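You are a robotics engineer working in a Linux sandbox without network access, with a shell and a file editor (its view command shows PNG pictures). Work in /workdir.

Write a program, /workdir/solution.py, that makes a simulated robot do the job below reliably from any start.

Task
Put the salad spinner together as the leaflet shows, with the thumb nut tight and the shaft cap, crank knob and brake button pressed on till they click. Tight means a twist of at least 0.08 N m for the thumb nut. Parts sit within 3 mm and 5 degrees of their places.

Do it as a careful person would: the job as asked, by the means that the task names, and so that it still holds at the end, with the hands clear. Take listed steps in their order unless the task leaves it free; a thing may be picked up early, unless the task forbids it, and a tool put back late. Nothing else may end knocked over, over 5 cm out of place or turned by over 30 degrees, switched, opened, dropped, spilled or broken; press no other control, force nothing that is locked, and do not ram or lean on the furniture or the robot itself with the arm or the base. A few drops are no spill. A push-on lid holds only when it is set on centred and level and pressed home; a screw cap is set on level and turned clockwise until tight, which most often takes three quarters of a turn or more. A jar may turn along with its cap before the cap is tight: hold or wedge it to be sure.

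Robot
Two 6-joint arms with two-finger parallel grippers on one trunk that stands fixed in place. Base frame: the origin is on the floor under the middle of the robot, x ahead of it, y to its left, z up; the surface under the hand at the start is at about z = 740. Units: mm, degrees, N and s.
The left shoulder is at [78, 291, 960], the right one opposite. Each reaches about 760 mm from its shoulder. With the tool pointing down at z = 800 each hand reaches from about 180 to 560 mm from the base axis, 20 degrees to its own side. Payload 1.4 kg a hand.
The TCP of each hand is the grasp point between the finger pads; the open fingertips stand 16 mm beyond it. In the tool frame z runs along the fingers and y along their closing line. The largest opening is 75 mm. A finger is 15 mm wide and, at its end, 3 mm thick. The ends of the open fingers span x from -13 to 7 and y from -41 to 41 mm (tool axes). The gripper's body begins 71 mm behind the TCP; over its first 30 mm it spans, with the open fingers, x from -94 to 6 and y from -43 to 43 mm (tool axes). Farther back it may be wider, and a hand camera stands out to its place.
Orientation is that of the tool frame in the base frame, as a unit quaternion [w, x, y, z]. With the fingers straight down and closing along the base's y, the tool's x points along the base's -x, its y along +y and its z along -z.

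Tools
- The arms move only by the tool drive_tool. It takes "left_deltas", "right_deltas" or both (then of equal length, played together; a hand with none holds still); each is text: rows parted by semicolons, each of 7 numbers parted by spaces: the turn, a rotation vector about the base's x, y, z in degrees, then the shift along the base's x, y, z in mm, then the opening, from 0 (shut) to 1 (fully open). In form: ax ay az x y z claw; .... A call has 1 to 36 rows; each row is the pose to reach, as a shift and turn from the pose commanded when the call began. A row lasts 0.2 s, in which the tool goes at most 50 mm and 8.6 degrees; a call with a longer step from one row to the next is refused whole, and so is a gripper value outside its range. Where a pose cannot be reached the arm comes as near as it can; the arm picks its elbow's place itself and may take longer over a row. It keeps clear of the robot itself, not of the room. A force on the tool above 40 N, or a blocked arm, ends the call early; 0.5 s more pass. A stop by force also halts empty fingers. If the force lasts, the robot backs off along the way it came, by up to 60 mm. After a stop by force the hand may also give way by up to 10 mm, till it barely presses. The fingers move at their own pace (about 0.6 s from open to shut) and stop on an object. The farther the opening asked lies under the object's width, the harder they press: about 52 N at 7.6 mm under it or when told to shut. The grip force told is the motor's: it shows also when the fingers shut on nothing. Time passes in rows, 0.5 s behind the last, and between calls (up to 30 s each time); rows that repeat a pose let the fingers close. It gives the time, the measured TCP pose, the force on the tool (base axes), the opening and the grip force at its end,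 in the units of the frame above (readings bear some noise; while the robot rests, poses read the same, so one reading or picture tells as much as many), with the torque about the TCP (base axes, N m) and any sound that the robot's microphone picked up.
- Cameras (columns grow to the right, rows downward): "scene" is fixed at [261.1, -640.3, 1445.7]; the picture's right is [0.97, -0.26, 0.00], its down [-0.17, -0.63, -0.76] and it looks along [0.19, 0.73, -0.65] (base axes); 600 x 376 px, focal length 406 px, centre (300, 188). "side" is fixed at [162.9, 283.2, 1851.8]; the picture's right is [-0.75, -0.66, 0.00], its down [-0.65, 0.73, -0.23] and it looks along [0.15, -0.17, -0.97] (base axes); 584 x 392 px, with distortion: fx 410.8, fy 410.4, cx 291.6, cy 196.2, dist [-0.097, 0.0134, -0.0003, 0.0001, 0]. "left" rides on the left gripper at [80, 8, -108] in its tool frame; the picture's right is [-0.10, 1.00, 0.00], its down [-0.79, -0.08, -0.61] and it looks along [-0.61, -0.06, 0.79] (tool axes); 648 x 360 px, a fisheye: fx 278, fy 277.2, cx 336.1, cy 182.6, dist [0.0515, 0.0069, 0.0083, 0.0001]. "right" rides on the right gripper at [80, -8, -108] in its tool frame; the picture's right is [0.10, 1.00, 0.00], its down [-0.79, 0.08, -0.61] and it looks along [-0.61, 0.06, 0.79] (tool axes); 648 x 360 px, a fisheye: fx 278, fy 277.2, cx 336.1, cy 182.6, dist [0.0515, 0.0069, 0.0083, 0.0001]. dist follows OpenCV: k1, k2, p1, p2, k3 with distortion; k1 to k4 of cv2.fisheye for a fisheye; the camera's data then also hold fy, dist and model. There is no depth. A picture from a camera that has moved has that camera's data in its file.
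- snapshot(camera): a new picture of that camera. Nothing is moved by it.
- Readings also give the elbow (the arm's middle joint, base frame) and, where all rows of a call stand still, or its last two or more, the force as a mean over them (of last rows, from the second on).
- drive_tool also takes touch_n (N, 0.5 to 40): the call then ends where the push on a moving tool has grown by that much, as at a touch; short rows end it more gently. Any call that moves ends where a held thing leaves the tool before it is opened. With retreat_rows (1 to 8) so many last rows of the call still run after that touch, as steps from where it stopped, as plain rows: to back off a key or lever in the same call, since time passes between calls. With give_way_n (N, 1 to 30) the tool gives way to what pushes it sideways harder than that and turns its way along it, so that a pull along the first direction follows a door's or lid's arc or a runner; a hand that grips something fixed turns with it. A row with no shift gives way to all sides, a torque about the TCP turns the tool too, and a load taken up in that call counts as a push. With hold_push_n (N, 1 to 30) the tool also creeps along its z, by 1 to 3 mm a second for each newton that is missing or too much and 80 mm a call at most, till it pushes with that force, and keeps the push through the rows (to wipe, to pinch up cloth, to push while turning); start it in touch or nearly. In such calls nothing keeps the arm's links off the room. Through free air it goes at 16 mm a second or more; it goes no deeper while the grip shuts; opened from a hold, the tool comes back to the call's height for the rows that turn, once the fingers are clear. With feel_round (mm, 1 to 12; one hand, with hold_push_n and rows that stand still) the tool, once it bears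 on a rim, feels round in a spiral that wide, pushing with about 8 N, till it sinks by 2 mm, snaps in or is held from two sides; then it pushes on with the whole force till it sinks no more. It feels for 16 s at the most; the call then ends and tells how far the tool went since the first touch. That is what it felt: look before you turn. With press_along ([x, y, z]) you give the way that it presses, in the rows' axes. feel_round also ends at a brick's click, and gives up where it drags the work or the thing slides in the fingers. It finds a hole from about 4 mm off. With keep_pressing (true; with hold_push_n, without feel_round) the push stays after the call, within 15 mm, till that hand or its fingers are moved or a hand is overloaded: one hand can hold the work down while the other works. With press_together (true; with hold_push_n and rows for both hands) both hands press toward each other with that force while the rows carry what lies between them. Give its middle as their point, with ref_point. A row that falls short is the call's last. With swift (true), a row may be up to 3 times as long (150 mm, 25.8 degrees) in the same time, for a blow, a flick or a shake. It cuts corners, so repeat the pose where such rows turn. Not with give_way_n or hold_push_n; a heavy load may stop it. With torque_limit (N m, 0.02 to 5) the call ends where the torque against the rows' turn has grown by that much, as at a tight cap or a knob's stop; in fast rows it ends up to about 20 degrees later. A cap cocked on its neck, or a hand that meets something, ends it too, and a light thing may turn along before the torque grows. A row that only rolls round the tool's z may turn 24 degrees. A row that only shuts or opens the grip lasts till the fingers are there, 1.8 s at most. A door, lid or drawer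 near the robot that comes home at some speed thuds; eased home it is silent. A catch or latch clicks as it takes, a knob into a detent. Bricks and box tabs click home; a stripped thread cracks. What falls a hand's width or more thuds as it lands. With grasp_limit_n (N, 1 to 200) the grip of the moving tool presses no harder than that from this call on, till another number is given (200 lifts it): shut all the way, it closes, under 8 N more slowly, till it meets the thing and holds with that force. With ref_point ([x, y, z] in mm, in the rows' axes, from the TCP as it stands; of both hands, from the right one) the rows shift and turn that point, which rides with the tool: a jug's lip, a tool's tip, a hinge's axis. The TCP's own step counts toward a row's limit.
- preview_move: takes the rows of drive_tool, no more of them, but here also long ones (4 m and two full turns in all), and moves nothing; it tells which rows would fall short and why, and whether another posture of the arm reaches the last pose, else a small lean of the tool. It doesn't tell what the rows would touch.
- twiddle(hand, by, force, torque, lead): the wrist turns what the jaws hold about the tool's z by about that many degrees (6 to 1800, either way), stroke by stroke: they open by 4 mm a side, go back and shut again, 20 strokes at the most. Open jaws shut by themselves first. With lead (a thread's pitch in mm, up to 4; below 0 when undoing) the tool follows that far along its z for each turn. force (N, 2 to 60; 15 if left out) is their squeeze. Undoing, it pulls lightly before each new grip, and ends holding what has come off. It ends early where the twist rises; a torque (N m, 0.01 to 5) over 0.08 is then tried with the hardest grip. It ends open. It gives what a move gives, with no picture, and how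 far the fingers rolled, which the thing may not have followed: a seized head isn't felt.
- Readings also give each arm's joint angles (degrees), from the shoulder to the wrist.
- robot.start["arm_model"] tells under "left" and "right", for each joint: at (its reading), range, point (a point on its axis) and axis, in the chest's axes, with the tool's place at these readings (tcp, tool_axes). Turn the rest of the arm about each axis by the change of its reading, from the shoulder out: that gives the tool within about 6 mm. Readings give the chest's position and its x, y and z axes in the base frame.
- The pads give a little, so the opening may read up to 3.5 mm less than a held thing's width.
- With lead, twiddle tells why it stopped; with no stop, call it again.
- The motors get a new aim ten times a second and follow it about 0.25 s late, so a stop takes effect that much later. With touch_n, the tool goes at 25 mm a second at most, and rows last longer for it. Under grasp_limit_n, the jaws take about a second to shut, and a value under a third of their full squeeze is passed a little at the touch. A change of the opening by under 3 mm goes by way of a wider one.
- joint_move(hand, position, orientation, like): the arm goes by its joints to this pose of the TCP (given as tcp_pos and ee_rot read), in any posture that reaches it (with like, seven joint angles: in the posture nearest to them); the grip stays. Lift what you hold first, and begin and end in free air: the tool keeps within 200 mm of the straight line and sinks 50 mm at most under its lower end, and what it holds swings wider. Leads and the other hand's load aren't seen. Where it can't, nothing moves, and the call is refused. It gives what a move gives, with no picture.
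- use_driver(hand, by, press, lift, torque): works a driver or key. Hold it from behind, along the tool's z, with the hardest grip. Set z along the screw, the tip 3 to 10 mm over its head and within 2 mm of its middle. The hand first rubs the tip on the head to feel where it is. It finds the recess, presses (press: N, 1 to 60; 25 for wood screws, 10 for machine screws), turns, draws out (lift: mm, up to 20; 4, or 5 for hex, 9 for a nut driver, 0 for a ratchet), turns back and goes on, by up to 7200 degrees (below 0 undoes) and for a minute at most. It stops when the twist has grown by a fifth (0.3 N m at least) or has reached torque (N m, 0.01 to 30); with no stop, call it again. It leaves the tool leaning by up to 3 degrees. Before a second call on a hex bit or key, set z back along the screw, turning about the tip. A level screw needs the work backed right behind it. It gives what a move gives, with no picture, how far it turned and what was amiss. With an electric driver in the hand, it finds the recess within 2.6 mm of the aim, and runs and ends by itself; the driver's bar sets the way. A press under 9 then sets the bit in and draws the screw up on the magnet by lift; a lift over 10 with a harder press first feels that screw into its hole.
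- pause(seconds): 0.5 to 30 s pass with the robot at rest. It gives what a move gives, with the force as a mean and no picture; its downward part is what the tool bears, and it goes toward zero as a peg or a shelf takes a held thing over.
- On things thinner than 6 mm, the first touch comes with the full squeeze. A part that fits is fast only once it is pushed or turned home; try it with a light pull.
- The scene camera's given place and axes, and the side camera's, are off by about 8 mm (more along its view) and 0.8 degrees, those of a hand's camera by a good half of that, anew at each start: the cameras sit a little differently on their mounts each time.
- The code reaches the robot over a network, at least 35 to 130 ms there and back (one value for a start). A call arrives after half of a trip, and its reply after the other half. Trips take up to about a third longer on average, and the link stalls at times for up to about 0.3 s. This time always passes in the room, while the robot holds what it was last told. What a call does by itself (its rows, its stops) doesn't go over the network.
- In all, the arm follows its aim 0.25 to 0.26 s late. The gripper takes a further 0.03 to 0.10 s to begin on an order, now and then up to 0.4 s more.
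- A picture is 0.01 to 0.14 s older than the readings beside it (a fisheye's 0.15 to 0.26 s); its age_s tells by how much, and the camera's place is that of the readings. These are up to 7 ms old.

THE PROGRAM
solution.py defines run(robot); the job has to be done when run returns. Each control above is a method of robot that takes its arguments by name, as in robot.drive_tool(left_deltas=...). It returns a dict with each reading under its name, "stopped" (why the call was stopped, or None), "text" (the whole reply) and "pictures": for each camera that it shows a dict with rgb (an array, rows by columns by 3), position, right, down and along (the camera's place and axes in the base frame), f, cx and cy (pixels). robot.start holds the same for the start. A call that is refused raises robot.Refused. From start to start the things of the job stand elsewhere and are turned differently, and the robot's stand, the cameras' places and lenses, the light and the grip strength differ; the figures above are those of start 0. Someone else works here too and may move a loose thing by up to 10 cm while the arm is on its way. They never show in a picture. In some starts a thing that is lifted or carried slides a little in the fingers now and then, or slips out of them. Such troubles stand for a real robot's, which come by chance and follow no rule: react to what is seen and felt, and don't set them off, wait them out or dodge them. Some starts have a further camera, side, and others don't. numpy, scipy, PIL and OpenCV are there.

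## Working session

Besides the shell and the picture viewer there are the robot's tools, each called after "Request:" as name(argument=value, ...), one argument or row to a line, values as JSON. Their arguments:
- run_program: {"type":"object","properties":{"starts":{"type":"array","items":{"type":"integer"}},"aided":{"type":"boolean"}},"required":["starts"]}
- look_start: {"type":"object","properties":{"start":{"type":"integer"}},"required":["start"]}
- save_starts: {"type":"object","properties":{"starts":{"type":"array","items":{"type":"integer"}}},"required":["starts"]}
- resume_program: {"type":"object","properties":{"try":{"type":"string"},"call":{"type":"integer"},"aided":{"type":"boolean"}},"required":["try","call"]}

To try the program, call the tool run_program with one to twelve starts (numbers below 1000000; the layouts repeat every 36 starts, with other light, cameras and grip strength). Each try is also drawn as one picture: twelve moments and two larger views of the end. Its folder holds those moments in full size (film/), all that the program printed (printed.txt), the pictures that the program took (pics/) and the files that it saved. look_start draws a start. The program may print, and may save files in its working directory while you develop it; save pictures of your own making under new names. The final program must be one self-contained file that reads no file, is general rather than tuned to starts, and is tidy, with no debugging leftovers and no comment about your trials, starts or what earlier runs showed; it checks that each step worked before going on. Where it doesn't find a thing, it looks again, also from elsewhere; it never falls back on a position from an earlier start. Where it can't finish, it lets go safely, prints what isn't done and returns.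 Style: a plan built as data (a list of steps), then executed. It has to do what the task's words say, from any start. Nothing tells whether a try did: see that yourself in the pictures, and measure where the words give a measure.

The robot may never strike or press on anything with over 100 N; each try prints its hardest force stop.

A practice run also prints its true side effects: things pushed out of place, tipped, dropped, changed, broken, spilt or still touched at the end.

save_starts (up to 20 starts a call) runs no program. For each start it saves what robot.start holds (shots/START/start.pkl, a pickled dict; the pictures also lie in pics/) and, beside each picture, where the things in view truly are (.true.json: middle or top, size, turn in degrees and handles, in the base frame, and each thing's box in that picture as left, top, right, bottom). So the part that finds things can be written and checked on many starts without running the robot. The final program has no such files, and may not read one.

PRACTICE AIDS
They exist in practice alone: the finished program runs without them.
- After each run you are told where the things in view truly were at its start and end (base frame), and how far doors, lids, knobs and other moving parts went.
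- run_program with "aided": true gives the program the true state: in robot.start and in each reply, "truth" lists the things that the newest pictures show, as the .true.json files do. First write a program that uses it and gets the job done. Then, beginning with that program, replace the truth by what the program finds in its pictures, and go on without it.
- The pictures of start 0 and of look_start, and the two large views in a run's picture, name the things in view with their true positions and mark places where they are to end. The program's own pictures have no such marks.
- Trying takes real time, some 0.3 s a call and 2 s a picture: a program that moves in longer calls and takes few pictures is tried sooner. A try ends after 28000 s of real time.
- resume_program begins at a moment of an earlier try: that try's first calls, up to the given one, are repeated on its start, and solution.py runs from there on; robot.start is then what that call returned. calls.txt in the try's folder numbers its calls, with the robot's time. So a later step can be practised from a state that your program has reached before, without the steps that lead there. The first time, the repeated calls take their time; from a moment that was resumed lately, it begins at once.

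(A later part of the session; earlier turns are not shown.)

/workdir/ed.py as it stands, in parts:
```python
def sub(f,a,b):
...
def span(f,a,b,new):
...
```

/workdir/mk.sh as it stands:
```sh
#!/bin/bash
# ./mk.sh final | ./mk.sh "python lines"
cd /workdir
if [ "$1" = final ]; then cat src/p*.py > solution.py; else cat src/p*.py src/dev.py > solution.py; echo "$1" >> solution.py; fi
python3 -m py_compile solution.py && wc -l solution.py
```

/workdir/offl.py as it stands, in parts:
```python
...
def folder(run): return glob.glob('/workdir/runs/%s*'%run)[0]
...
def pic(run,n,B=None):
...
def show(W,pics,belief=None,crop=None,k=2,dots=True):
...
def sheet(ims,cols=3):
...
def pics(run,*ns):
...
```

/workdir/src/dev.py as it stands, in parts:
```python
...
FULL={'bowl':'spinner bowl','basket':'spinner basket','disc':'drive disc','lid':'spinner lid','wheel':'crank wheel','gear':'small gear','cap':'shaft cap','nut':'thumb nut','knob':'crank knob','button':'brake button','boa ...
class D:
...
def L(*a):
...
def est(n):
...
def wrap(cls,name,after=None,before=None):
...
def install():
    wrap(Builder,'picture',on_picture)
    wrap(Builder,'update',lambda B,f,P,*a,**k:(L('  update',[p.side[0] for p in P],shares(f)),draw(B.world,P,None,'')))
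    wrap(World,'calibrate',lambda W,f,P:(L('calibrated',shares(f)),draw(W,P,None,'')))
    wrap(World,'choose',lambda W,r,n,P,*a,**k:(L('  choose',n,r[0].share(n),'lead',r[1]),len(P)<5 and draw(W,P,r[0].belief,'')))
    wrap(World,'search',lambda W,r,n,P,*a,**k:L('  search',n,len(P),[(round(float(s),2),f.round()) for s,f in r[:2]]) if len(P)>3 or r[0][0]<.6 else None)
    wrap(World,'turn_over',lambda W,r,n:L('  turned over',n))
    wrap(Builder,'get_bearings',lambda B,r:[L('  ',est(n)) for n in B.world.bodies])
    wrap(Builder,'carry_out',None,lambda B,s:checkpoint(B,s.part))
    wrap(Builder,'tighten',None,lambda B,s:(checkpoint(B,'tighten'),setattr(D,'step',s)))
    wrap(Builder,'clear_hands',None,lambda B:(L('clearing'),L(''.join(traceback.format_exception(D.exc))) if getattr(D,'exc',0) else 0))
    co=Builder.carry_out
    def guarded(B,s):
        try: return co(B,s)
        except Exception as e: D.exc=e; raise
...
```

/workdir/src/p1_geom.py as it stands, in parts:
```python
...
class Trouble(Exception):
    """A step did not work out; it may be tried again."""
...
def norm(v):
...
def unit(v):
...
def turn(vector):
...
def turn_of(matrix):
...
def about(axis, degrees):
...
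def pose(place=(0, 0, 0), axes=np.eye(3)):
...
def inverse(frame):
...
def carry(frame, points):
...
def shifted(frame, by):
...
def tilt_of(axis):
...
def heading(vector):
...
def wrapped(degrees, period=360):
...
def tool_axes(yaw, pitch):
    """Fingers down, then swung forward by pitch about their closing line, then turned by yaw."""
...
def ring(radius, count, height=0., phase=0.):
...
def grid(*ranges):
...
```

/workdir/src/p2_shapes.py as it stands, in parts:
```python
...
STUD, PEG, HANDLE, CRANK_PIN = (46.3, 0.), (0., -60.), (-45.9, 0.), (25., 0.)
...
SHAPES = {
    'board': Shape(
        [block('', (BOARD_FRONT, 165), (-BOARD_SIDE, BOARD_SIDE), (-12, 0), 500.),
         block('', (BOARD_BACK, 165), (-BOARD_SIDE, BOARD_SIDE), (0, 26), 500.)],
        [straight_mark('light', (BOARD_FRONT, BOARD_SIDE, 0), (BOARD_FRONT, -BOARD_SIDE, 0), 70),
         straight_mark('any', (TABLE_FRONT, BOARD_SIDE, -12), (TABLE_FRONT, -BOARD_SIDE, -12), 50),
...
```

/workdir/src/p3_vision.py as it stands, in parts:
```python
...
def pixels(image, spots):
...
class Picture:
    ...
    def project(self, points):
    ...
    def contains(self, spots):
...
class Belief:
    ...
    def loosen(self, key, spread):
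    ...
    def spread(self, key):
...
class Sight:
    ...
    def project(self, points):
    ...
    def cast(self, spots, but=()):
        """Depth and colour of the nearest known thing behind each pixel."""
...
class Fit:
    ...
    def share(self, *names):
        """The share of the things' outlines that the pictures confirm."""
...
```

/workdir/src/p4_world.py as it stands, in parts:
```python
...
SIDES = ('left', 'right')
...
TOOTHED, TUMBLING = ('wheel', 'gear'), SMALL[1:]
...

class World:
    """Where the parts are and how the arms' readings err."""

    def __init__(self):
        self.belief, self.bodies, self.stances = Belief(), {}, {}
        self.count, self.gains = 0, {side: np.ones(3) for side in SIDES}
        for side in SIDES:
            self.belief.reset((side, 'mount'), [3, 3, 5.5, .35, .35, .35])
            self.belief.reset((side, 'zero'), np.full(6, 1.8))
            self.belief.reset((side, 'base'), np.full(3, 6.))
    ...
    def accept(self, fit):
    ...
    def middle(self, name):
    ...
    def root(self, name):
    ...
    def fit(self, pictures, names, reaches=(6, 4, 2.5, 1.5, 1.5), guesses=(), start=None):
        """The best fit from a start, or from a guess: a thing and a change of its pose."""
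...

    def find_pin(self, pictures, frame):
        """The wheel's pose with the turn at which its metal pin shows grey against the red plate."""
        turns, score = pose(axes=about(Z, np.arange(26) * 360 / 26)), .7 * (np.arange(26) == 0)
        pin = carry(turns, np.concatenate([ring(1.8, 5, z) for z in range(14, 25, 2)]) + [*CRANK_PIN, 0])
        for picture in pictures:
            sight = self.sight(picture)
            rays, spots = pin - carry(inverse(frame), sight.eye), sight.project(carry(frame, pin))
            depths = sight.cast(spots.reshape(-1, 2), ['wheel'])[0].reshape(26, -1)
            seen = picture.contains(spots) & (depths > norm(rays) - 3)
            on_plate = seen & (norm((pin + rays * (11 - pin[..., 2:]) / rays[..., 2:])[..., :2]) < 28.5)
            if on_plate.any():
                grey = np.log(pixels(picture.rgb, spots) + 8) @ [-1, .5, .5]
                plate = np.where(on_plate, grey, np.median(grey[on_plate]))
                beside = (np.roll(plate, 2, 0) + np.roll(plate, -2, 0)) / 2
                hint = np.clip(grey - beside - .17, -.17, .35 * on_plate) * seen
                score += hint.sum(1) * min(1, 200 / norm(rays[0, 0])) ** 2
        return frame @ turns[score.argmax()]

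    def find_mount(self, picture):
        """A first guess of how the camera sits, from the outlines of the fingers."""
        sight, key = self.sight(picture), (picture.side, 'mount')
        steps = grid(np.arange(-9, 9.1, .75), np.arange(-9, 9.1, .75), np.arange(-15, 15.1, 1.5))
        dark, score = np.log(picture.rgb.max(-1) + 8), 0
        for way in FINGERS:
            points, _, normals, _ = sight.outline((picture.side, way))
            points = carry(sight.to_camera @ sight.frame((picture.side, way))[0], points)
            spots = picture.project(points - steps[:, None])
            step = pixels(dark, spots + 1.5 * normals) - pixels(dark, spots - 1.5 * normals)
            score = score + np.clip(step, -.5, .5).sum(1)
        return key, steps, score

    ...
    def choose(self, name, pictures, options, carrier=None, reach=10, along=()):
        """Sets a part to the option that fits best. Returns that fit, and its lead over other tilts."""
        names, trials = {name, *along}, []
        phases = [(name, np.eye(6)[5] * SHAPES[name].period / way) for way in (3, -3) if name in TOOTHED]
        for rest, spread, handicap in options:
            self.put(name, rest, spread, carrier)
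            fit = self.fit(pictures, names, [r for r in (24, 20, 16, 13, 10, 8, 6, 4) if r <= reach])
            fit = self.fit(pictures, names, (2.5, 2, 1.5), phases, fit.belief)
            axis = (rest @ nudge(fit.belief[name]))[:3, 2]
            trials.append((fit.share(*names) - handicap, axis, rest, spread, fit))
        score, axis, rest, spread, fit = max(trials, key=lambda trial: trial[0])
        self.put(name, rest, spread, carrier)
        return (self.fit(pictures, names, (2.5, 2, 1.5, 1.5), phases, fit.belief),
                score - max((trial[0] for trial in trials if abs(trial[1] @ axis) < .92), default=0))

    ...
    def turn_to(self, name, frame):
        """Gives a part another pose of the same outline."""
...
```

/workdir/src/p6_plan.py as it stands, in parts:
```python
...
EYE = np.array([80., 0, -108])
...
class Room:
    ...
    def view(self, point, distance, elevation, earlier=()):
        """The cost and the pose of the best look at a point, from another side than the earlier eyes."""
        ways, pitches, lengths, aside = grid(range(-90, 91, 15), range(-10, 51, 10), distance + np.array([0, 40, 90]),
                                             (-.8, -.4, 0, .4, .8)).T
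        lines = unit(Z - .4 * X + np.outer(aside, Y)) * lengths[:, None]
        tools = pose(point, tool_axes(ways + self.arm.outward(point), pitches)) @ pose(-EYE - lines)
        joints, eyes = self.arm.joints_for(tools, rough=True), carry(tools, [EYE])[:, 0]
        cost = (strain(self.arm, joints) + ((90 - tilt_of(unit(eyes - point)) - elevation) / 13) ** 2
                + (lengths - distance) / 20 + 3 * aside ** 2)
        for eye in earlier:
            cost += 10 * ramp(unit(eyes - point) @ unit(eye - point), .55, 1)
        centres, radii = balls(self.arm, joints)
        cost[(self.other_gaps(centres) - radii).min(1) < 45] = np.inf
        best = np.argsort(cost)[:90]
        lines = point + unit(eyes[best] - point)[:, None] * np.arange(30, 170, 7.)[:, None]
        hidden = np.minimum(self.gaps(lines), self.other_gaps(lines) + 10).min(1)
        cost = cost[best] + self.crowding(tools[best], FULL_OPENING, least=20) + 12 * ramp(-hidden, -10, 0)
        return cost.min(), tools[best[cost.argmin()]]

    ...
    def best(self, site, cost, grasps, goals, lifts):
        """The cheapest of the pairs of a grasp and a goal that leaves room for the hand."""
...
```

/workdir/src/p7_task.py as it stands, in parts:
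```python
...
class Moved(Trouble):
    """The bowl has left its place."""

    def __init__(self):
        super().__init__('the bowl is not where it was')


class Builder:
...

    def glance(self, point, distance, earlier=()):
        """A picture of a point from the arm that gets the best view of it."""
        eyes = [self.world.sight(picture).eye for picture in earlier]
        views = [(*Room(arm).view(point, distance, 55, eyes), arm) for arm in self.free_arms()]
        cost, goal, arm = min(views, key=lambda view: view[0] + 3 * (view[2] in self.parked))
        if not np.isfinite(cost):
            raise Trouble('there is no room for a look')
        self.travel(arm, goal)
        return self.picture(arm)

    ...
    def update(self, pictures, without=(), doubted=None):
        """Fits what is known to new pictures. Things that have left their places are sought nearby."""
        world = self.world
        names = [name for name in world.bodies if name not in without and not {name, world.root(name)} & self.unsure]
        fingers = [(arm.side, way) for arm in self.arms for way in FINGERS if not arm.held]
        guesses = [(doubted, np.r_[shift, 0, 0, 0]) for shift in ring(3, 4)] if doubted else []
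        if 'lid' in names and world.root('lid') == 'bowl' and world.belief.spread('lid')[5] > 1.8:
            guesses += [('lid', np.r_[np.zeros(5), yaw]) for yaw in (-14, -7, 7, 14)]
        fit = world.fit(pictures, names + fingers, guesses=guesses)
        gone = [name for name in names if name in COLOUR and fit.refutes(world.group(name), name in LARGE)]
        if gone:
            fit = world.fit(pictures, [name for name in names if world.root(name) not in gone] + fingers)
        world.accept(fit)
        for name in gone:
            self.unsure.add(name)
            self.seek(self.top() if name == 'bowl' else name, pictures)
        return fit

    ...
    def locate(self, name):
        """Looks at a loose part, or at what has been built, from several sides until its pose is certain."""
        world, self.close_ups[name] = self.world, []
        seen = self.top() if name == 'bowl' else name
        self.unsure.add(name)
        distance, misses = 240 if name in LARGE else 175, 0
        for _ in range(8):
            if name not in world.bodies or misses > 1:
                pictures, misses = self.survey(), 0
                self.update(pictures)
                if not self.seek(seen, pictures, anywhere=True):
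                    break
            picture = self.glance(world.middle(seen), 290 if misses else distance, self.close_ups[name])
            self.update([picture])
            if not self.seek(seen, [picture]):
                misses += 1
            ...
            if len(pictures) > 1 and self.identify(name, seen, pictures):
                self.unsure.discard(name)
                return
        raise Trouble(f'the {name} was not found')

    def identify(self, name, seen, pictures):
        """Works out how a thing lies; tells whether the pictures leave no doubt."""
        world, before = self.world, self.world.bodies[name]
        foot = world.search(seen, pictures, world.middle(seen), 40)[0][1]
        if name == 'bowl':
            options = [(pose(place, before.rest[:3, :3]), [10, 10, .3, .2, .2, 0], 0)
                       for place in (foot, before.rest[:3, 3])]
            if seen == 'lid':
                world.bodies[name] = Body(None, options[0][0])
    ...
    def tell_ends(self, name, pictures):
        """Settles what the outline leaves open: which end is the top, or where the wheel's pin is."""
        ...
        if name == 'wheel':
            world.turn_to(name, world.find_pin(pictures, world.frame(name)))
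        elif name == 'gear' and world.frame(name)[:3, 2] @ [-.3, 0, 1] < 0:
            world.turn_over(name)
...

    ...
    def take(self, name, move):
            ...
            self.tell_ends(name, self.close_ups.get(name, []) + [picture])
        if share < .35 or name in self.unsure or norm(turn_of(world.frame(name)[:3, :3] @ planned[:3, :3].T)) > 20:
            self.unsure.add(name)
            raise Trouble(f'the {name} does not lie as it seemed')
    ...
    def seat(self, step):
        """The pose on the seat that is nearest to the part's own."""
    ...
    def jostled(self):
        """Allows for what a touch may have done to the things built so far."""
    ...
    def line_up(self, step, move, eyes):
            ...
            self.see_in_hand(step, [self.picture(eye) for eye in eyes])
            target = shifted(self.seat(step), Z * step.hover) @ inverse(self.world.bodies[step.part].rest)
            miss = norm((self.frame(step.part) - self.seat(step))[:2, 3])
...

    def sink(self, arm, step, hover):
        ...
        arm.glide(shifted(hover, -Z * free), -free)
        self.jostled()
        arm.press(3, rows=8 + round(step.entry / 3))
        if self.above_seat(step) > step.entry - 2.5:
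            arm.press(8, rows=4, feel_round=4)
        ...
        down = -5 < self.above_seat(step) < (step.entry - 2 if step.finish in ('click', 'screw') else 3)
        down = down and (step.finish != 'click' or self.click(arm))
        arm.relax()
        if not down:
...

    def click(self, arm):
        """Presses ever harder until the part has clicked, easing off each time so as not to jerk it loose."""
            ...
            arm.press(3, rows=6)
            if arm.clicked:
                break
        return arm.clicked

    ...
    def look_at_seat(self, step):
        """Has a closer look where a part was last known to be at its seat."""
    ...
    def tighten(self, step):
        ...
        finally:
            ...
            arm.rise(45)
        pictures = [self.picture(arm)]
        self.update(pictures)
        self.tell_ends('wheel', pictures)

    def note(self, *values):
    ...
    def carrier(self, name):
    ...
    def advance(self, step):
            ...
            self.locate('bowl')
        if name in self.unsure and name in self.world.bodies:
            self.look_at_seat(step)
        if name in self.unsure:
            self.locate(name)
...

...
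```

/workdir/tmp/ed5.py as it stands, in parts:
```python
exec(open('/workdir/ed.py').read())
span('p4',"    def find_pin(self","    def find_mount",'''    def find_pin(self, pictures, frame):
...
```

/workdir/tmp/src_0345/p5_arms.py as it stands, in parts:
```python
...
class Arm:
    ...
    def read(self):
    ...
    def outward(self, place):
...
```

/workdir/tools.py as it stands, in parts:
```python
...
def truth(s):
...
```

View /workdir/tmp/v.png

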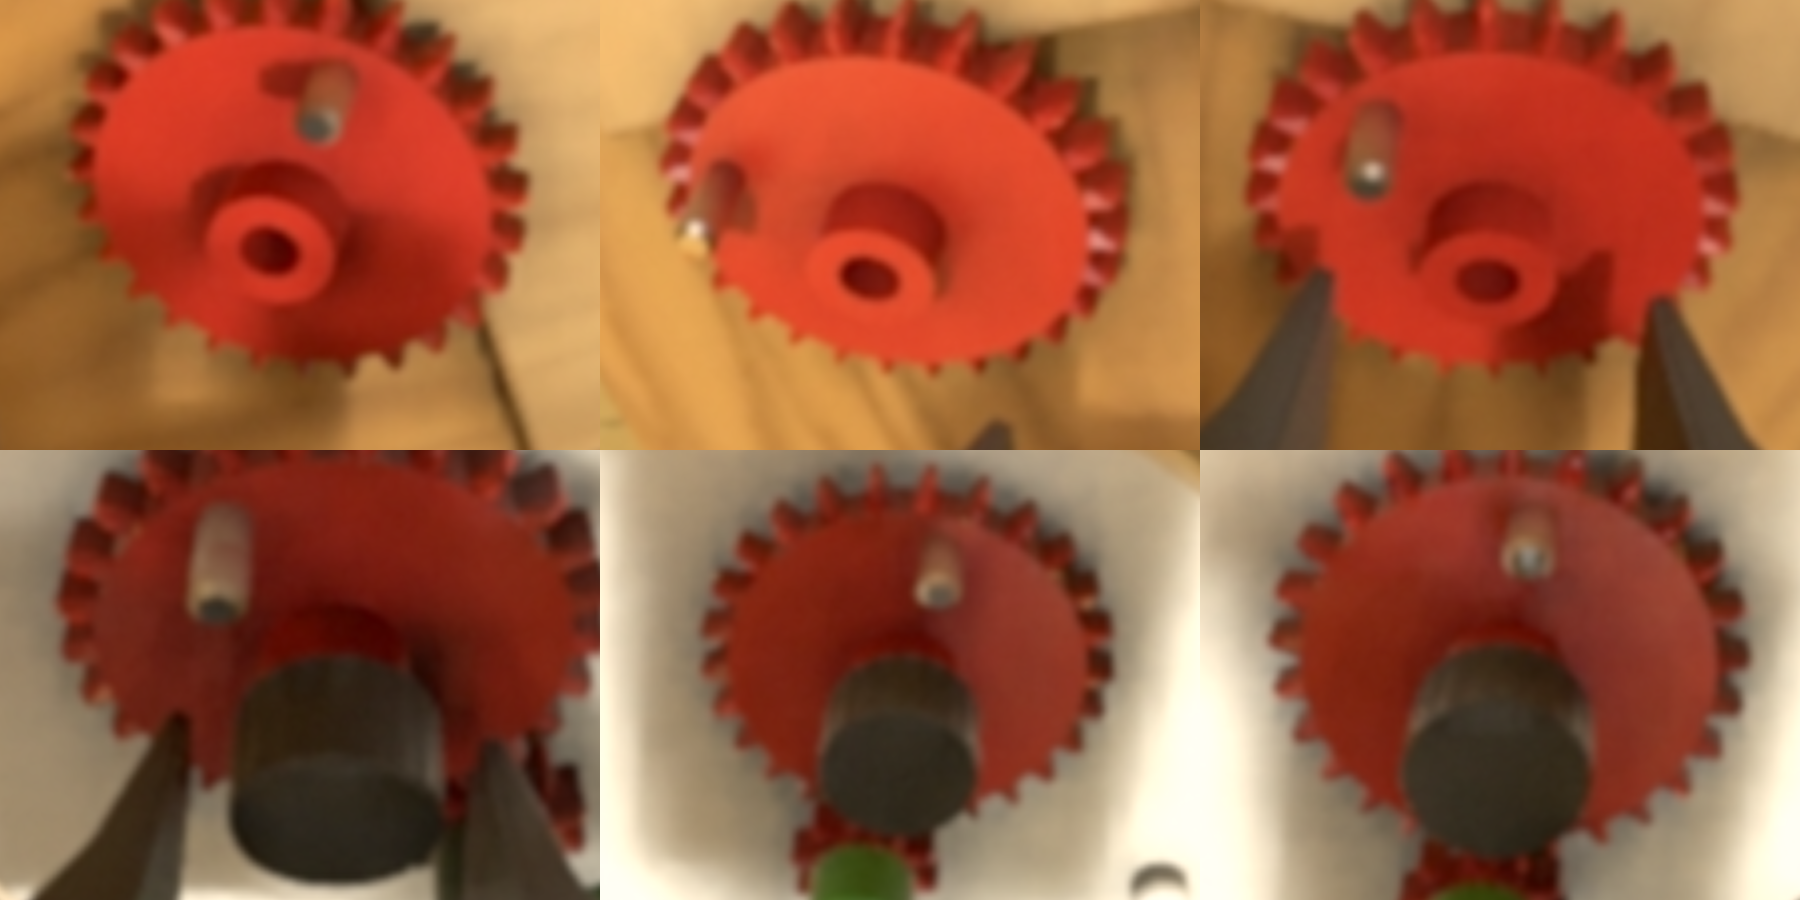

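```bash
cd /workdir && cat > tmp/e1.py <<'E'
exec(open('/workdir/ed.py').read())
span('p4',"    def find_pin(","    def find_mount(",'''    def find_pin(self, pictures, habit):
        """Turns the wheel by whole teeth to where its metal pin shows grey against the red plate.

        Habit speaks for the present turn. Returns the best turn's lead over the next best.
        """
        frame, turns = self.frame('wheel'), pose(axes=about(Z, np.arange(26) * 360 / 26))
        pin = carry(turns, np.concatenate([ring(1.8, 5, z) for z in range(14, 25, 2)]) + [*CRANK_PIN, 0])
        score = np.r_[habit, np.zeros(25)]
        for picture in pictures:
            sight = self.sight(picture)
            rays, spots = pin - carry(inverse(frame), sight.eye), sight.project(carry(frame, pin))
            depths = sight.cast(spots.reshape(-1, 2), ['wheel'])[0].reshape(26, -1)
            seen = picture.contains(spots) & (depths > norm(rays) - 3)
            on_plate = seen & (norm((pin + rays * (11 - pin[..., 2:]) / rays[..., 2:])[..., :2]) < 28.5)
            if on_plate.any():
                grey = np.log(pixels(picture.rgb, spots) + 8) @ [-1, .5, .5]
                plate = np.where(on_plate, grey, np.median(grey[on_plate]))
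                beside = (np.roll(plate, 2, 0) + np.roll(plate, -2, 0)) / 2
                hint = np.clip(grey - beside - .17, -.17, .35 * on_plate) * seen
                score += hint.sum(1) * min(1, 200 / norm(rays[0, 0])) ** 2
        self.turn_to('wheel', frame @ turns[score.argmax()])
        self.dbg = score
        return np.diff(np.sort(score))[-1]

''')
E
cat ed.py; python3 tmp/e1.py
cat > tmp/t_pin2.py <<'E'
exec(open('/workdir/offl.py').read())
for run in ('023','025','026','028_start3','029'):
  for f in sorted(glob.glob(folder(run)+'/p0*.pkl')):
    n=int(f.split('/')[-1][1:5])
    B,p=pic(run,n); W=B.world
    if 'wheel' not in W.bodies or W.bodies['wheel'].carrier in SIDES or ('wheel' in B.unsure and W.bodies['wheel'].carrier is None): continue
    S=W.sight(p); d=norm(S.eye-W.middle('wheel'))
    if d>260 or not p.contains(S.project(W.middle('wheel')[None]))[0]: continue
    try: W.accept(W.fit([p],[k for k in W.bodies if W.root(k) not in B.unsure]))
    except Exception as e: pass
    F=W.frame('wheel'); t=D.truth[FULL['wheel']]['yaw']; F=F@pose(axes=about(Z,360/26*round(wrapped(t-heading(F[:3,0]))/(360/26))))
    W.turn_to('wheel',F); side=wrapped(heading(S.eye-F[:3,3])-heading(carry(F,[*CRANK_PIN,0])-F[:3,3]))
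    lead=W.find_pin([p],0); s=W.dbg
    print(run,n,round(d),'el %.0f side %.0f'%(90-tilt_of(unit(S.eye-F[:3,3])),side),'true %.1f best %d %.1f lead %.1f'%(s[0],s.argmax(),s.max(),lead),'share %.2f'%W.fit([p],['wheel']).share('wheel'))
E
python3 tmp/t_pin2.py
```

```text
def sub(f,a,b):
    f='/workdir/src/'+f; import glob; f=glob.glob(f+'*')[0]
    s=open(f).read(); assert s.count(a)==1,(f,s.count(a),a); open(f,'w').write(s.replace(a,b))
def span(f,a,b,new):
    f='/workdir/src/'+f; import glob; f=glob.glob(f+'*')[0]
    s=open(f).read(); assert s.count(a)==1,(f,s.count(a),a); i=s.index(a); j=s.index(b,i+len(a)) if b else len(s); open(f,'w').write(s[:i]+new+s[j:])
023 228 163 el 63 side 92 true -1.8 best 15 0.2 lead 0.2 share 0.34
023 263 153 el 36 side 131 true 0.7 best 0 0.7 lead 0.5 share 0.63
023 315 166 el 52 side 139 true 0.2 best 0 0.2 lead 0.1 share 0.66
023 321 165 el 51 side 139 true 0.2 best 1 0.8 lead 0.3 share 0.70
023 323 165 el 51 side 139 true 0.5 best 20 0.8 lead 0.4 share 0.68
023 330 191 el 56 side 139 true 1.7 best 0 1.7 lead 1.4 share 0.75
023 339 171 el 53 side -171 true 0.0 best 12 0.4 lead 0.0 share 0.70
025 336 176 el 54 side 108 true 3.3 best 0 3.3 lead 0.7 share 0.74
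025 344 155 el 48 side 20 true 10.5 best 0 10.5 lead 6.0 share 0.62
025 351 157 el 49 side 20 true 10.5 best 0 10.5 lead 8.5 share 0.64
025 358 155 el 48 side 21 true 10.5 best 0 10.5 lead 6.4 share 0.65
025 365 155 el 48 side 21 true 10.5 best 0 10.5 lead 6.4 share 0.63
025 372 154 el 48 side 22 true 10.5 best 0 10.5 lead 5.3 share 0.64
025 379 154 el 48 side 22 true 10.5 best 0 10.5 lead 6.2 share 0.66
025 386 153 el 48 side 23 true 10.5 best 0 10.5 lead 5.2 share 0.65
025 393 151 el 46 side 24 true 10.5 best 0 10.5 lead 4.4 share 0.65
025 400 156 el 47 side 24 true 10.5 best 0 10.5 lead 5.5 share 0.67
025 407 154 el 47 side 24 true 10.5 best 0 10.5 lead 4.8 share 0.67
025 414 154 el 47 side 25 true 10.5 best 0 10.5 lead 4.9 share 0.69
025 421 154 el 47 side 24 true 10.5 best 0 10.5 lead 4.6 share 0.65
025 428 153 el 45 side 111 true 0.3 best 2 1.9 lead 0.0 share 0.65
025 434 159 el 48 side -163 true 0.0 best 21 2.2 lead 0.1 share 0.38
025 508 152 el 58 side 158 true 0.0 best 2 2.4 lead 0.6 share 0.27
026 355 147 el 52 side 165 true 0.0 best 2 0.7 lead 0.3 share 0.71
026 363 147 el 52 side 164 true 0.0 best 2 1.1 lead 0.7 share 0.66
026 369 148 el 52 side 164 true 0.0 best 1 0.3 lead 0.0 share 0.75
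026 375 165 el 56 side 167 true 0.0 best 2 0.9 lead 0.9 share 0.69
026 380 243 el 8 side -156 true 0.0 best 0 0.0 lead 0.0 share 0.00
026 390 180 el 0 side 179 true 0.0 best 22 1.1 lead 1.1 share 0.57
026 400 198 el 28 side 115 true 0.0 best 5 3.2 lead 0.0 share 0.71
026 404 197 el 27 side 114 true 0.0 best 5 3.2 lead 1.0 share 0.65
026 414 211 el 33 side 114 true 0.0 best 4 3.4 lead 0.4 share 0.67
028_start3 43 168 el 59 side 25 true 9.6 best 0 9.6 lead 5.7 share 0.79
029 299 154 el 62 side -33 true 10.5 best 0 10.5 lead 10.2 share 0.72
029 327 170 el 55 side -39 true 10.5 best 0 10.5 lead 9.8 share 0.70
029 351 168 el 39 side -84 true 3.5 best 0 3.5 lead 0.3 share 0.62
029 359 165 el 41 side -84 true 3.8 best 25 4.6 lead 0.8 share 0.61
029 367 187 el 48 side -85 true 4.9 best 0 4.9 lead 1.5 share 0.59
029 373 171 el 55 side -13 true 10.5 best 0 10.5 lead 10.5 share 0.66
029 383 149 el 50 side -100 true 1.0 best 0 1.0 lead 0.8 share 0.63
029 390 149 el 50 side -99 true 2.7 best 0 2.7 lead 0.6 share 0.68
029 397 149 el 50 side -98 true 2.7 best 0 2.7 lead 0.2 share 0.67
029 404 150 el 50 side -98 true 1.2 best 25 2.5 lead 1.3 share 0.64
029 411 148 el 50 side -99 true 2.5 best 0 2.5 lead 1.0 share 0.65
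029 418 145 el 49 side -98 true 2.5 best 0 2.5 lead 1.2 share 0.64
029 425 148 el 50 side -97 true 1.5 best 25 2.2 lead 0.7 share 0.65
029 432 149 el 50 side -97 true 2.3 best 25 2.5 lead 0.1 share 0.63
029 439 145 el 49 side -97 true 3.2 best 0 3.2 lead 0.2 share 0.68
029 446 147 el 51 side -97 true 2.2 best 0 2.2 lead 1.6 share 0.66
029 453 144 el 50 side -96 true 3.6 best 0 3.6 lead 1.5 share 0.68
029 460 145 el 50 side -96 true 2.0 best 25 2.0 lead 0.0 share 0.56
029 467 145 el 50 side 68 true 9.2 best 0 9.2 lead 2.3 share 0.44
029 473 139 el 47 side -35 true -1.6 best 25 10.5 lead 9.4 share 0.31
029 476 186 el 59 side 9 true 10.5 best 0 10.5 lead 9.6 share 0.65
029 494 161 el 63 side 2 true 8.5 best 0 8.5 lead 8.0 share 0.68
029 502 150 el 63 side 3 true 7.3 best 0 7.3 lead 5.6 share 0.66
029 516 144 el 59 side 3 true 8.7 best 0 8.7 lead 8.4 share 0.64
029 549 144 el 47 side 21 true 10.5 best 0 10.5 lead 10.1 share 0.74
029 554 132 el 42 side 20 true 10.5 best 0 10.5 lead 10.1 share 0.63
029 556 132 el 42 side 20 true 10.5 best 0 10.5 lead 10.1 share 0.63
029 567 104 el 42 side 19 true 4.1 best 0 4.1 lead 2.8 share 0.37
029 575 129 el 40 side 18 true 10.5 best 0 10.5 lead 10.0 share 0.40
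029 583 126 el 37 side 17 true 10.5 best 0 10.5 lead 9.8 share 0.43
029 595 70 el 36 side -12 true 1.0 best 0 1.0 lead 0.7 share 0.38
```

```bash
cd /workdir && cat > tmp/t_pin3.py <<'E'
exec(open('/workdir/offl.py').read())
ims=[]
for r,n in (('025',428),('025',434),('026',355),('023',315),('029',383),('023',263),('025',336),('023',339),('026',404)):
    B,P=pics(r,n); W=B.world
    ims+=show(W,P,crop=W.middle('wheel'),k=3,dots=False)
sheet(ims)
print(B.arms[0].chain.__dict__)
E
python3 tmp/t_pin3.py; sed -n 95,185p src/p1_geom.py
```

```text
{'limits': array([[-143.,  168.],
       [ -83.,  113.],
       [   7.,  170.],
       [ -83.,   83.],
       [   7.,  173.],
       [-113.,  113.]]), 'signs': array([-1.,  1.,  1.,  1.,  1.,  1.]), 'points': array([[  60.1,  299.9,  919.1],
       [  80.1,  299.9,  960. ],
       [  80.1,  299.9, 1224. ],
       [ 325.1,  299.9, 1284. ],
       [ 325.1,  299.9, 1210. ],
       [ 325.1,  299.9, 1210. ]]), 'home': array([[  -1. ,    0. ,    0. ,  281.1],
       [   0. ,    1. ,    0. ,  299.9],
       [   0. ,    0. ,   -1. , 1043.7],
       [   0. ,    0. ,    0. ,    1. ]]), 'base': array([ 60.1, 299.9,   0. ])}

def ring(radius, count, height=0., phase=0.):
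    angle = (np.arange(count) + phase) * 2 * np.pi / count
    return np.c_[radius * np.cos(angle), radius * np.sin(angle), np.full(count, float(height))]


def grid(*ranges):
    return np.stack(np.meshgrid(*ranges, indexing='ij'), -1).reshape(-1, len(ranges)).astype(float)


def motions(frame):
    """Twists (shift, turn about the origin) for a mm along and a degree about each axis."""
    axes = frame[:3, :3]
    spin = axes * math.radians(1)
    return np.block([[axes, np.cross(frame[:3, 3], spin.T).T], [np.zeros((3, 3)), spin]])


class Chain:
    """An arm's kinematics: a base joint, three parallel joints and a two-joint wrist."""
    USED = [0, 1, 3, 4, 5, 6]
    REST = np.array([0., 0, 90, 90, 90, 0])
    IDEAL = np.array([Z, Y, Y, Y, X, Z])

    def __init__(self, model, chest):
        self.limits = np.array(model['range'], float)[self.USED] + [5, -5]
        at = np.array(model['at'])[self.USED]
        moved, points, axes = np.eye(4), [], []
        for joint, change in zip(self.USED, self.REST - at):
            point, axis = np.add(model['point'][joint], chest), unit(np.array(model['axis'][joint]))
            points.append(carry(moved, point))
            axes.append(moved[:3, :3] @ axis)
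            moved = moved @ spun(np.eye(4), point, about(axis, change))
        self.signs = np.sign((np.array(axes) * self.IDEAL).sum(1))
        self.points = np.array(points)
        self.points[:, 1] = self.points[0, 1]
        self.points[4:, 0], self.points[4:, 2] = points[5][0], points[4][2]
        self.home = pose(carry(moved, np.add(model['tcp'], chest)), tool_axes(0, 0))
        self.base = self.points[0] * [1, 1, 0]

    def links(self, joints):
        """A point on each joint's axis, the axes and the tool's pose."""
        points, axes, moved = [], [], np.eye(4)
        for i, (point, axis) in enumerate(zip(self.points, self.IDEAL * self.signs[:, None])):
            rotation = about(axis, joints[..., i] - self.REST[i])
            moved = moved @ pose(point - rotation @ point, rotation)
            points.append(moved[..., :3, :3] @ point + moved[..., :3, 3])
            axes.append(moved[..., :3, :3] @ axis)
        return np.stack(points, -2), np.stack(axes, -2), moved @ self.home

    def tool(self, joints):
        return self.links(joints)[2]

    def twists(self, joints):
        """The tool's twist for a degree of each joint."""
        points, axes, _ = self.links(joints)
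        return np.c_[np.cross(points, axes), axes].T * math.radians(1)

    def joints(self, tool):
        """Joint angles for tool poses; out of reach, the elbow comes out as zero or less."""
        moved = tool @ inverse(self.home)
        centre = moved[..., :3, :3] @ self.points[5] + moved[..., :3, 3] - self.base
        swing = heading(centre)
        wrist = about(Z, -swing) @ moved[..., :3, :3]
        pitch = np.arctan2(wrist[..., 0, 2], wrist[..., 2, 2])
        flat = (self.points - self.base) @ [1j, 0, 1]
        upper, fore = flat[2] - flat[1], flat[3] - flat[2]
        goal = (1j * norm(centre[..., :2]) + centre[..., 2]
                - (flat[5] - flat[3]) * np.exp(1j * pitch) - flat[1])
        cosine = (abs(goal) ** 2 - abs(upper) ** 2 - abs(fore) ** 2) / (2 * abs(upper * fore))
        elbow = np.arccos(np.clip(cosine, -1, 1)) - np.angle(fore / upper)
        shoulder = np.angle(goal / (upper + fore * np.exp(1j * elbow)))
        angles = np.degrees([np.radians(swing), shoulder, elbow, pitch - shoulder - elbow,
                             np.arcsin(np.clip(-wrist[..., 1, 2], -1, 1)),
                             np.arctan2(wrist[..., 1, 0], wrist[..., 1, 1])])
        result = np.moveaxis(angles, 0, -1) * self.signs + self.REST
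        result[..., 2] = np.where(cosine < 1, result[..., 2], -1)
        return result

    def margin(self, joints):
        """Degrees left to the nearest joint limit or to a stretched elbow."""
        room = np.minimum(joints - self.limits[:, 0], self.limits[:, 1] - joints).min(-1)
        return np.minimum(room, joints[..., 2] - 22)

    def weight_torques(self, joints):
        points, axes, tool = self.links(joints)
        masses = [(1, 1.4, points[..., 1:3, :].mean(-2, keepdims=True)), (3, .5, points[..., 4:5, :]),
                  (2, 1., points[..., 2:4, :].mean(-2, keepdims=True)), (5, .9, carry(tool, [[-30, 0, -95]]))]
        return sum((np.arange(6) <= last) * mass * -9.81e-3 * np.cross(axes, centre - points)[..., 2]
                   for last, mass, centre in masses)
```

View /workdir/tmp/v.png

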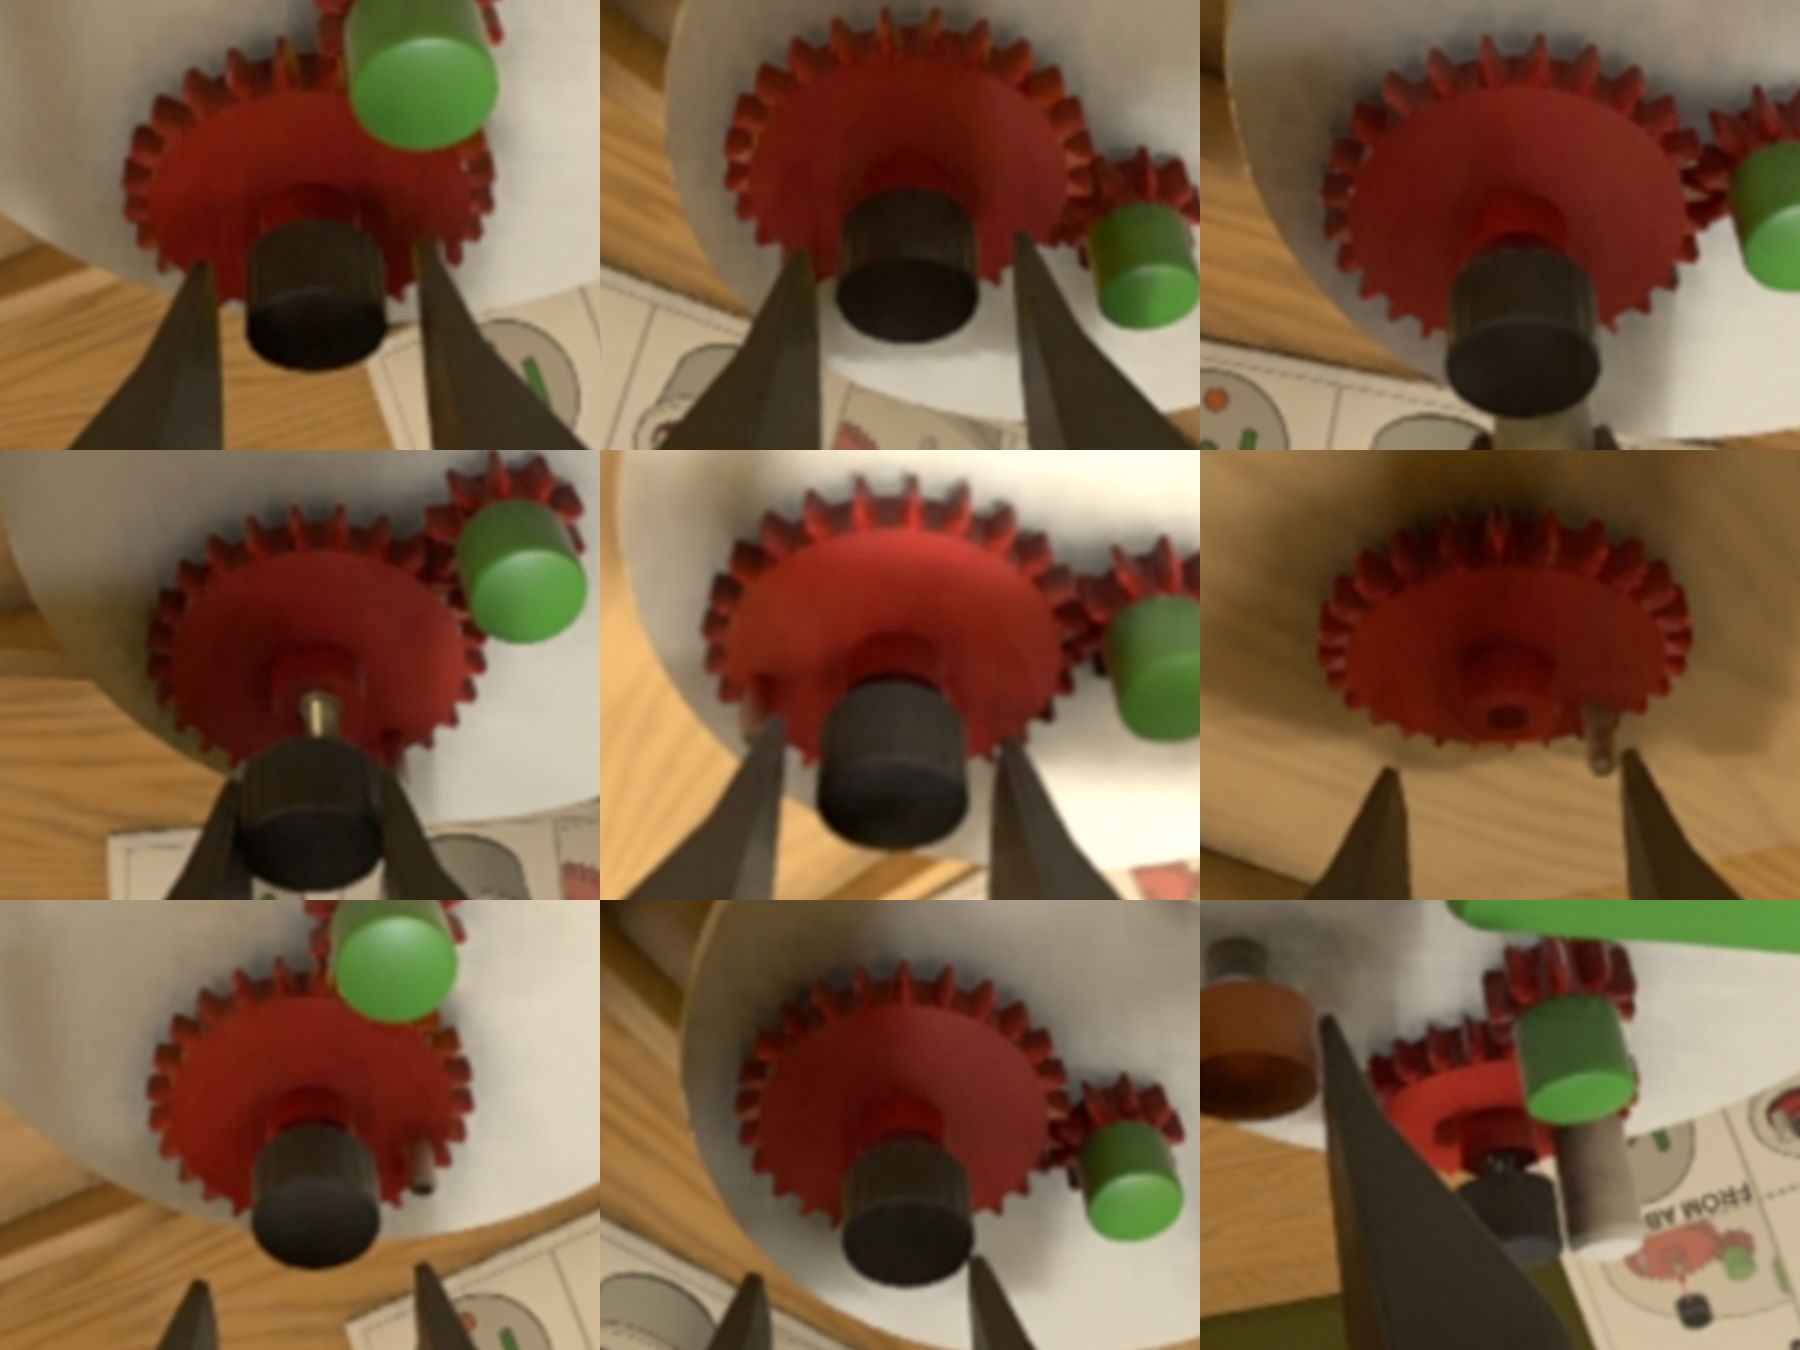

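```bash
cd /workdir && sed -n 60,135p src/p3_vision.py && cat > tmp/e2.py <<'E'
exec(open('/workdir/ed.py').read())
sub('p4',"        self.dbg = score\n","")
span('p6',"        ways, pitches, lengths, aside = grid(","        joints, eyes = ",'''        ways, pitches, rolls, lengths, aside = grid(
            range(-90, 91, 15), range(-10, 51, 10), (0, -80, 80) if elevation > 60 else [0],
            distance + np.array([0, 40, 90]), (-.8, -.4, 0, .4, .8)).T
        lines = unit(Z - .4 * X + np.outer(aside, Y)) * lengths[:, None]
        tools = pose(point, tool_axes(ways + self.arm.outward(point), pitches) @ about(Z, rolls)) @ pose(-EYE - lines)
''')
sub('p7','''    """The bowl has left its place."""

    def __init__(self):
        super().__init__('the bowl is not where it was')
''','''    """The seat has left its place."""

    def __init__(self):
        super().__init__('the seat is not where it was')
''')
sub('p7',"def glance(self, point, distance, earlier=()):","def glance(self, point, distance, earlier=(), elevation=55):")
sub('p7',"view(point, distance, 55, eyes)","view(point, distance, elevation, eyes)")
sub('p7','''        fit = world.fit(pictures, names + fingers, guesses=guesses)
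''','''        guesses += [guess for name in TOOTHED if name in names and world.belief.spread(name)[5] > 4
                    for guess in phases(name)]
        fit = world.fit(pictures, names + fingers, guesses=guesses)
''')
sub('p4','''        phases = [(name, np.eye(6)[5] * SHAPES[name].period / way) for way in (3, -3) if name in TOOTHED]
''','')
sub('p4',"(2.5, 2, 1.5), phases, fit.belief)","(2.5, 2, 1.5), phases(name), fit.belief)")
sub('p4',"(2.5, 2, 1.5, 1.5), phases, fit.belief)","(2.5, 2, 1.5, 1.5), phases(name), fit.belief)")
sub('p4','''class World:
''','''def phases(name):
    """Guesses for a toothed part: turned by a third of a tooth either way."""
    return [(name, np.eye(6)[5] * SHAPES[name].period / way) for way in (3, -3) if name in TOOTHED]


class World:
''')
sub('p7','''                self.unsure.discard(name)
                return
        raise Trouble(f'the {name} was not found')
''','''                self.unsure.discard(name)
                return self.find_crank(pictures) if name == 'wheel' else None
        raise Trouble(f'the {name} was not found')

    def find_crank(self, pictures):
        """Looks down on the wheel from further sides until its pin is plain to see."""
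        world = self.world
        while world.root('wheel') not in self.unsure and world.find_pin(pictures, 0) < 3.5 and len(pictures) < 5:
            pictures = pictures + [self.glance(world.middle('wheel'), 165, pictures, 75)]
            world.belief.loosen('wheel', 5 * np.eye(6)[5])
            self.update(pictures[-1:])
''')
sub('p7',"            world.turn_to(name, world.find_pin(pictures, world.frame(name)))\n","            world.find_pin(pictures, 2.5)\n")
sub('p7','''        if share < .35 or name in self.unsure or norm(turn_of(world.frame(name)[:3, :3] @ planned[:3, :3].T)) > 20:
''','''        if {name, 'bowl'} & self.unsure:
            self.tried.pop()
        if share < .35 or name in self.unsure or norm(turn_of(world.frame(name)[:3, :3] @ planned[:3, :3].T)) > 20:
''')
sub('p7','''            target = shifted(self.seat(step), Z * step.hover) @''','''            if norm((self.seat(step) - move.goal)[:2, 3]) > 16:
                raise Moved
            target = shifted(self.seat(step), Z * step.hover) @''')
sub('p7',"(step.finish != 'click' or self.click(arm))","(step.finish != 'click' or self.click(arm, step))")
sub('p7',"def click(self, arm):","def click(self, arm, step):")
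sub('p7','''            if arm.clicked:
                break
        return arm.clicked''','''            if arm.clicked or norm((self.frame(step.part) - self.seat(step))[:3, 3]) > 6:
                break
        return arm.clicked''')
sub('p7',"            self.click(arm)\n","            self.click(arm, step)\n")
sub('p7','''        pictures = [self.picture(arm)]
        self.update(pictures)
        self.tell_ends('wheel', pictures)
''','')
sub('p7','''        self.jostled()
        return turned, bool(stopped)''','''        self.jostled()
        world.belief.loosen('wheel', 5 * np.eye(6)[5])
        return turned, bool(stopped)''')
sub('p7','''        if name in self.unsure and name in self.world.bodies:
            self.look_at_seat(step)
''','''        if step.host == 'wheel' and self.carrier(name) is None:
            self.find_crank([])
        if name in self.unsure and name in self.world.bodies:
            self.look_at_seat(step)
''')
sub('dev',"    wrap(World,'turn_over'","    wrap(World,'find_pin',lambda W,r,P,h:L('  pin',len(P),'habit',h,'lead',r,est('wheel')))\n    wrap(World,'turn_over'")
E
python3 tmp/e2.py && ./mk.sh "MAXT=8"
```

```text
        return ((spots > 3) & (spots < size - 4)).all(-1) & (norm(spots - self.centre) < 1.17 * self.focal[0])

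    def edges(self, spots, normals, colours, reach):
        """Along each normal, the offset of the edge that suits the colour best, and how well."""
        steps = np.arange(-reach - 3, reach + 3.01, .5)
        rgb = pixels(self.rgb, spots[:, None] + steps[:, None] * normals[:, None])
        logs = np.log(rgb + 12)
        tone = 2 * logs - 1.35 * logs.mean(-1, keepdims=True)
        slope = norm(np.gradient(tone, axis=1))
        suits = np.full((len(spots), len(steps) - 8), .5)
        for colour in set(colours) - {'any', 'pale', 'metal', 'crease'}:
            these = colours == colour
            if colour == 'light':
                level = logs[these].sum(-1)
                suits[these] = .6 * (level[:, 2:-6] > level[:, 6:-2])
            else:
                like = likeness(colour, rgb[these])
                suits[these] = .1 + .25 * like[:, :-8] + .65 * np.maximum(like[:, :-8] - like[:, 8:], 0)
        peak = (slope[:, 4:-4] >= slope[:, 3:-5]) & (slope[:, 4:-4] > slope[:, 5:-3])
        worth = peak * ramp(slope[:, 4:-4], .008, .06) * suits
        best = (worth * np.exp(-(steps[4:-4] / reach) ** 2)).argmax(1)
        rows = np.arange(len(spots))
        window = best[:, None] + np.arange(1, 8)
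        steep = norm(np.gradient(rgb, axis=1))[rows[:, None], window]
        steep = np.maximum(steep - .5 * steep.max(1, keepdims=True), 0) + 1e-9
        return (steep * steps[window]).sum(1) / steep.sum(1), worth[rows, best]


# ---------------------------------------------------------------- what is believed

class Belief:
    """One Gaussian over all errors, in named blocks."""

    def __init__(self):
        self.mean, self.cov, self.at = np.zeros(0), np.zeros((0, 0)), {}

    def __getitem__(self, key):
        return self.mean[self.at[key]]

    def copy(self):
        twin = Belief()
        twin.mean, twin.cov, twin.at = self.mean.copy(), self.cov.copy(), dict(self.at)
        return twin

    def reset(self, key, spread, mean=0.):
        if key not in self.at:
            self.at[key] = np.arange(len(spread)) + len(self.mean)
            self.mean, self.cov = np.pad(self.mean, (0, len(spread))), np.pad(self.cov, (0, len(spread)))
        at = self.at[key]
        self.mean[at], self.cov[at], self.cov[:, at] = mean, 0, 0
        self.loosen(key, spread)

    def loosen(self, key, spread):
        self.cov[self.at[key], self.at[key]] += np.square(spread)

    def follow(self, key, earlier, kept, spread):
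        """A new block that keeps a share of an earlier one."""
        self.reset(key, np.sqrt(1 - kept ** 2) * spread)
        new, old = self.at[key], self.at[earlier]
        self.mean[new] = kept * self.mean[old]
        step = np.eye(len(self.mean))
        step[new, old] = kept
        self.cov = step @ self.cov @ step.T

    def drop(self, key):
        kept = np.setdiff1d(np.arange(len(self.mean)), self.at.pop(key))
        self.mean, self.cov = self.mean[kept], self.cov[np.ix_(kept, kept)]
        self.at = {k: np.searchsorted(kept, at) for k, at in self.at.items()}

    def spread(self, key):
        return np.sqrt(np.abs(self.cov[self.at[key], self.at[key]]))


@dataclass
class Stance:
    """An arm's readings at one moment; stray names the error that belongs to just this posture."""
2268 solution.py
```

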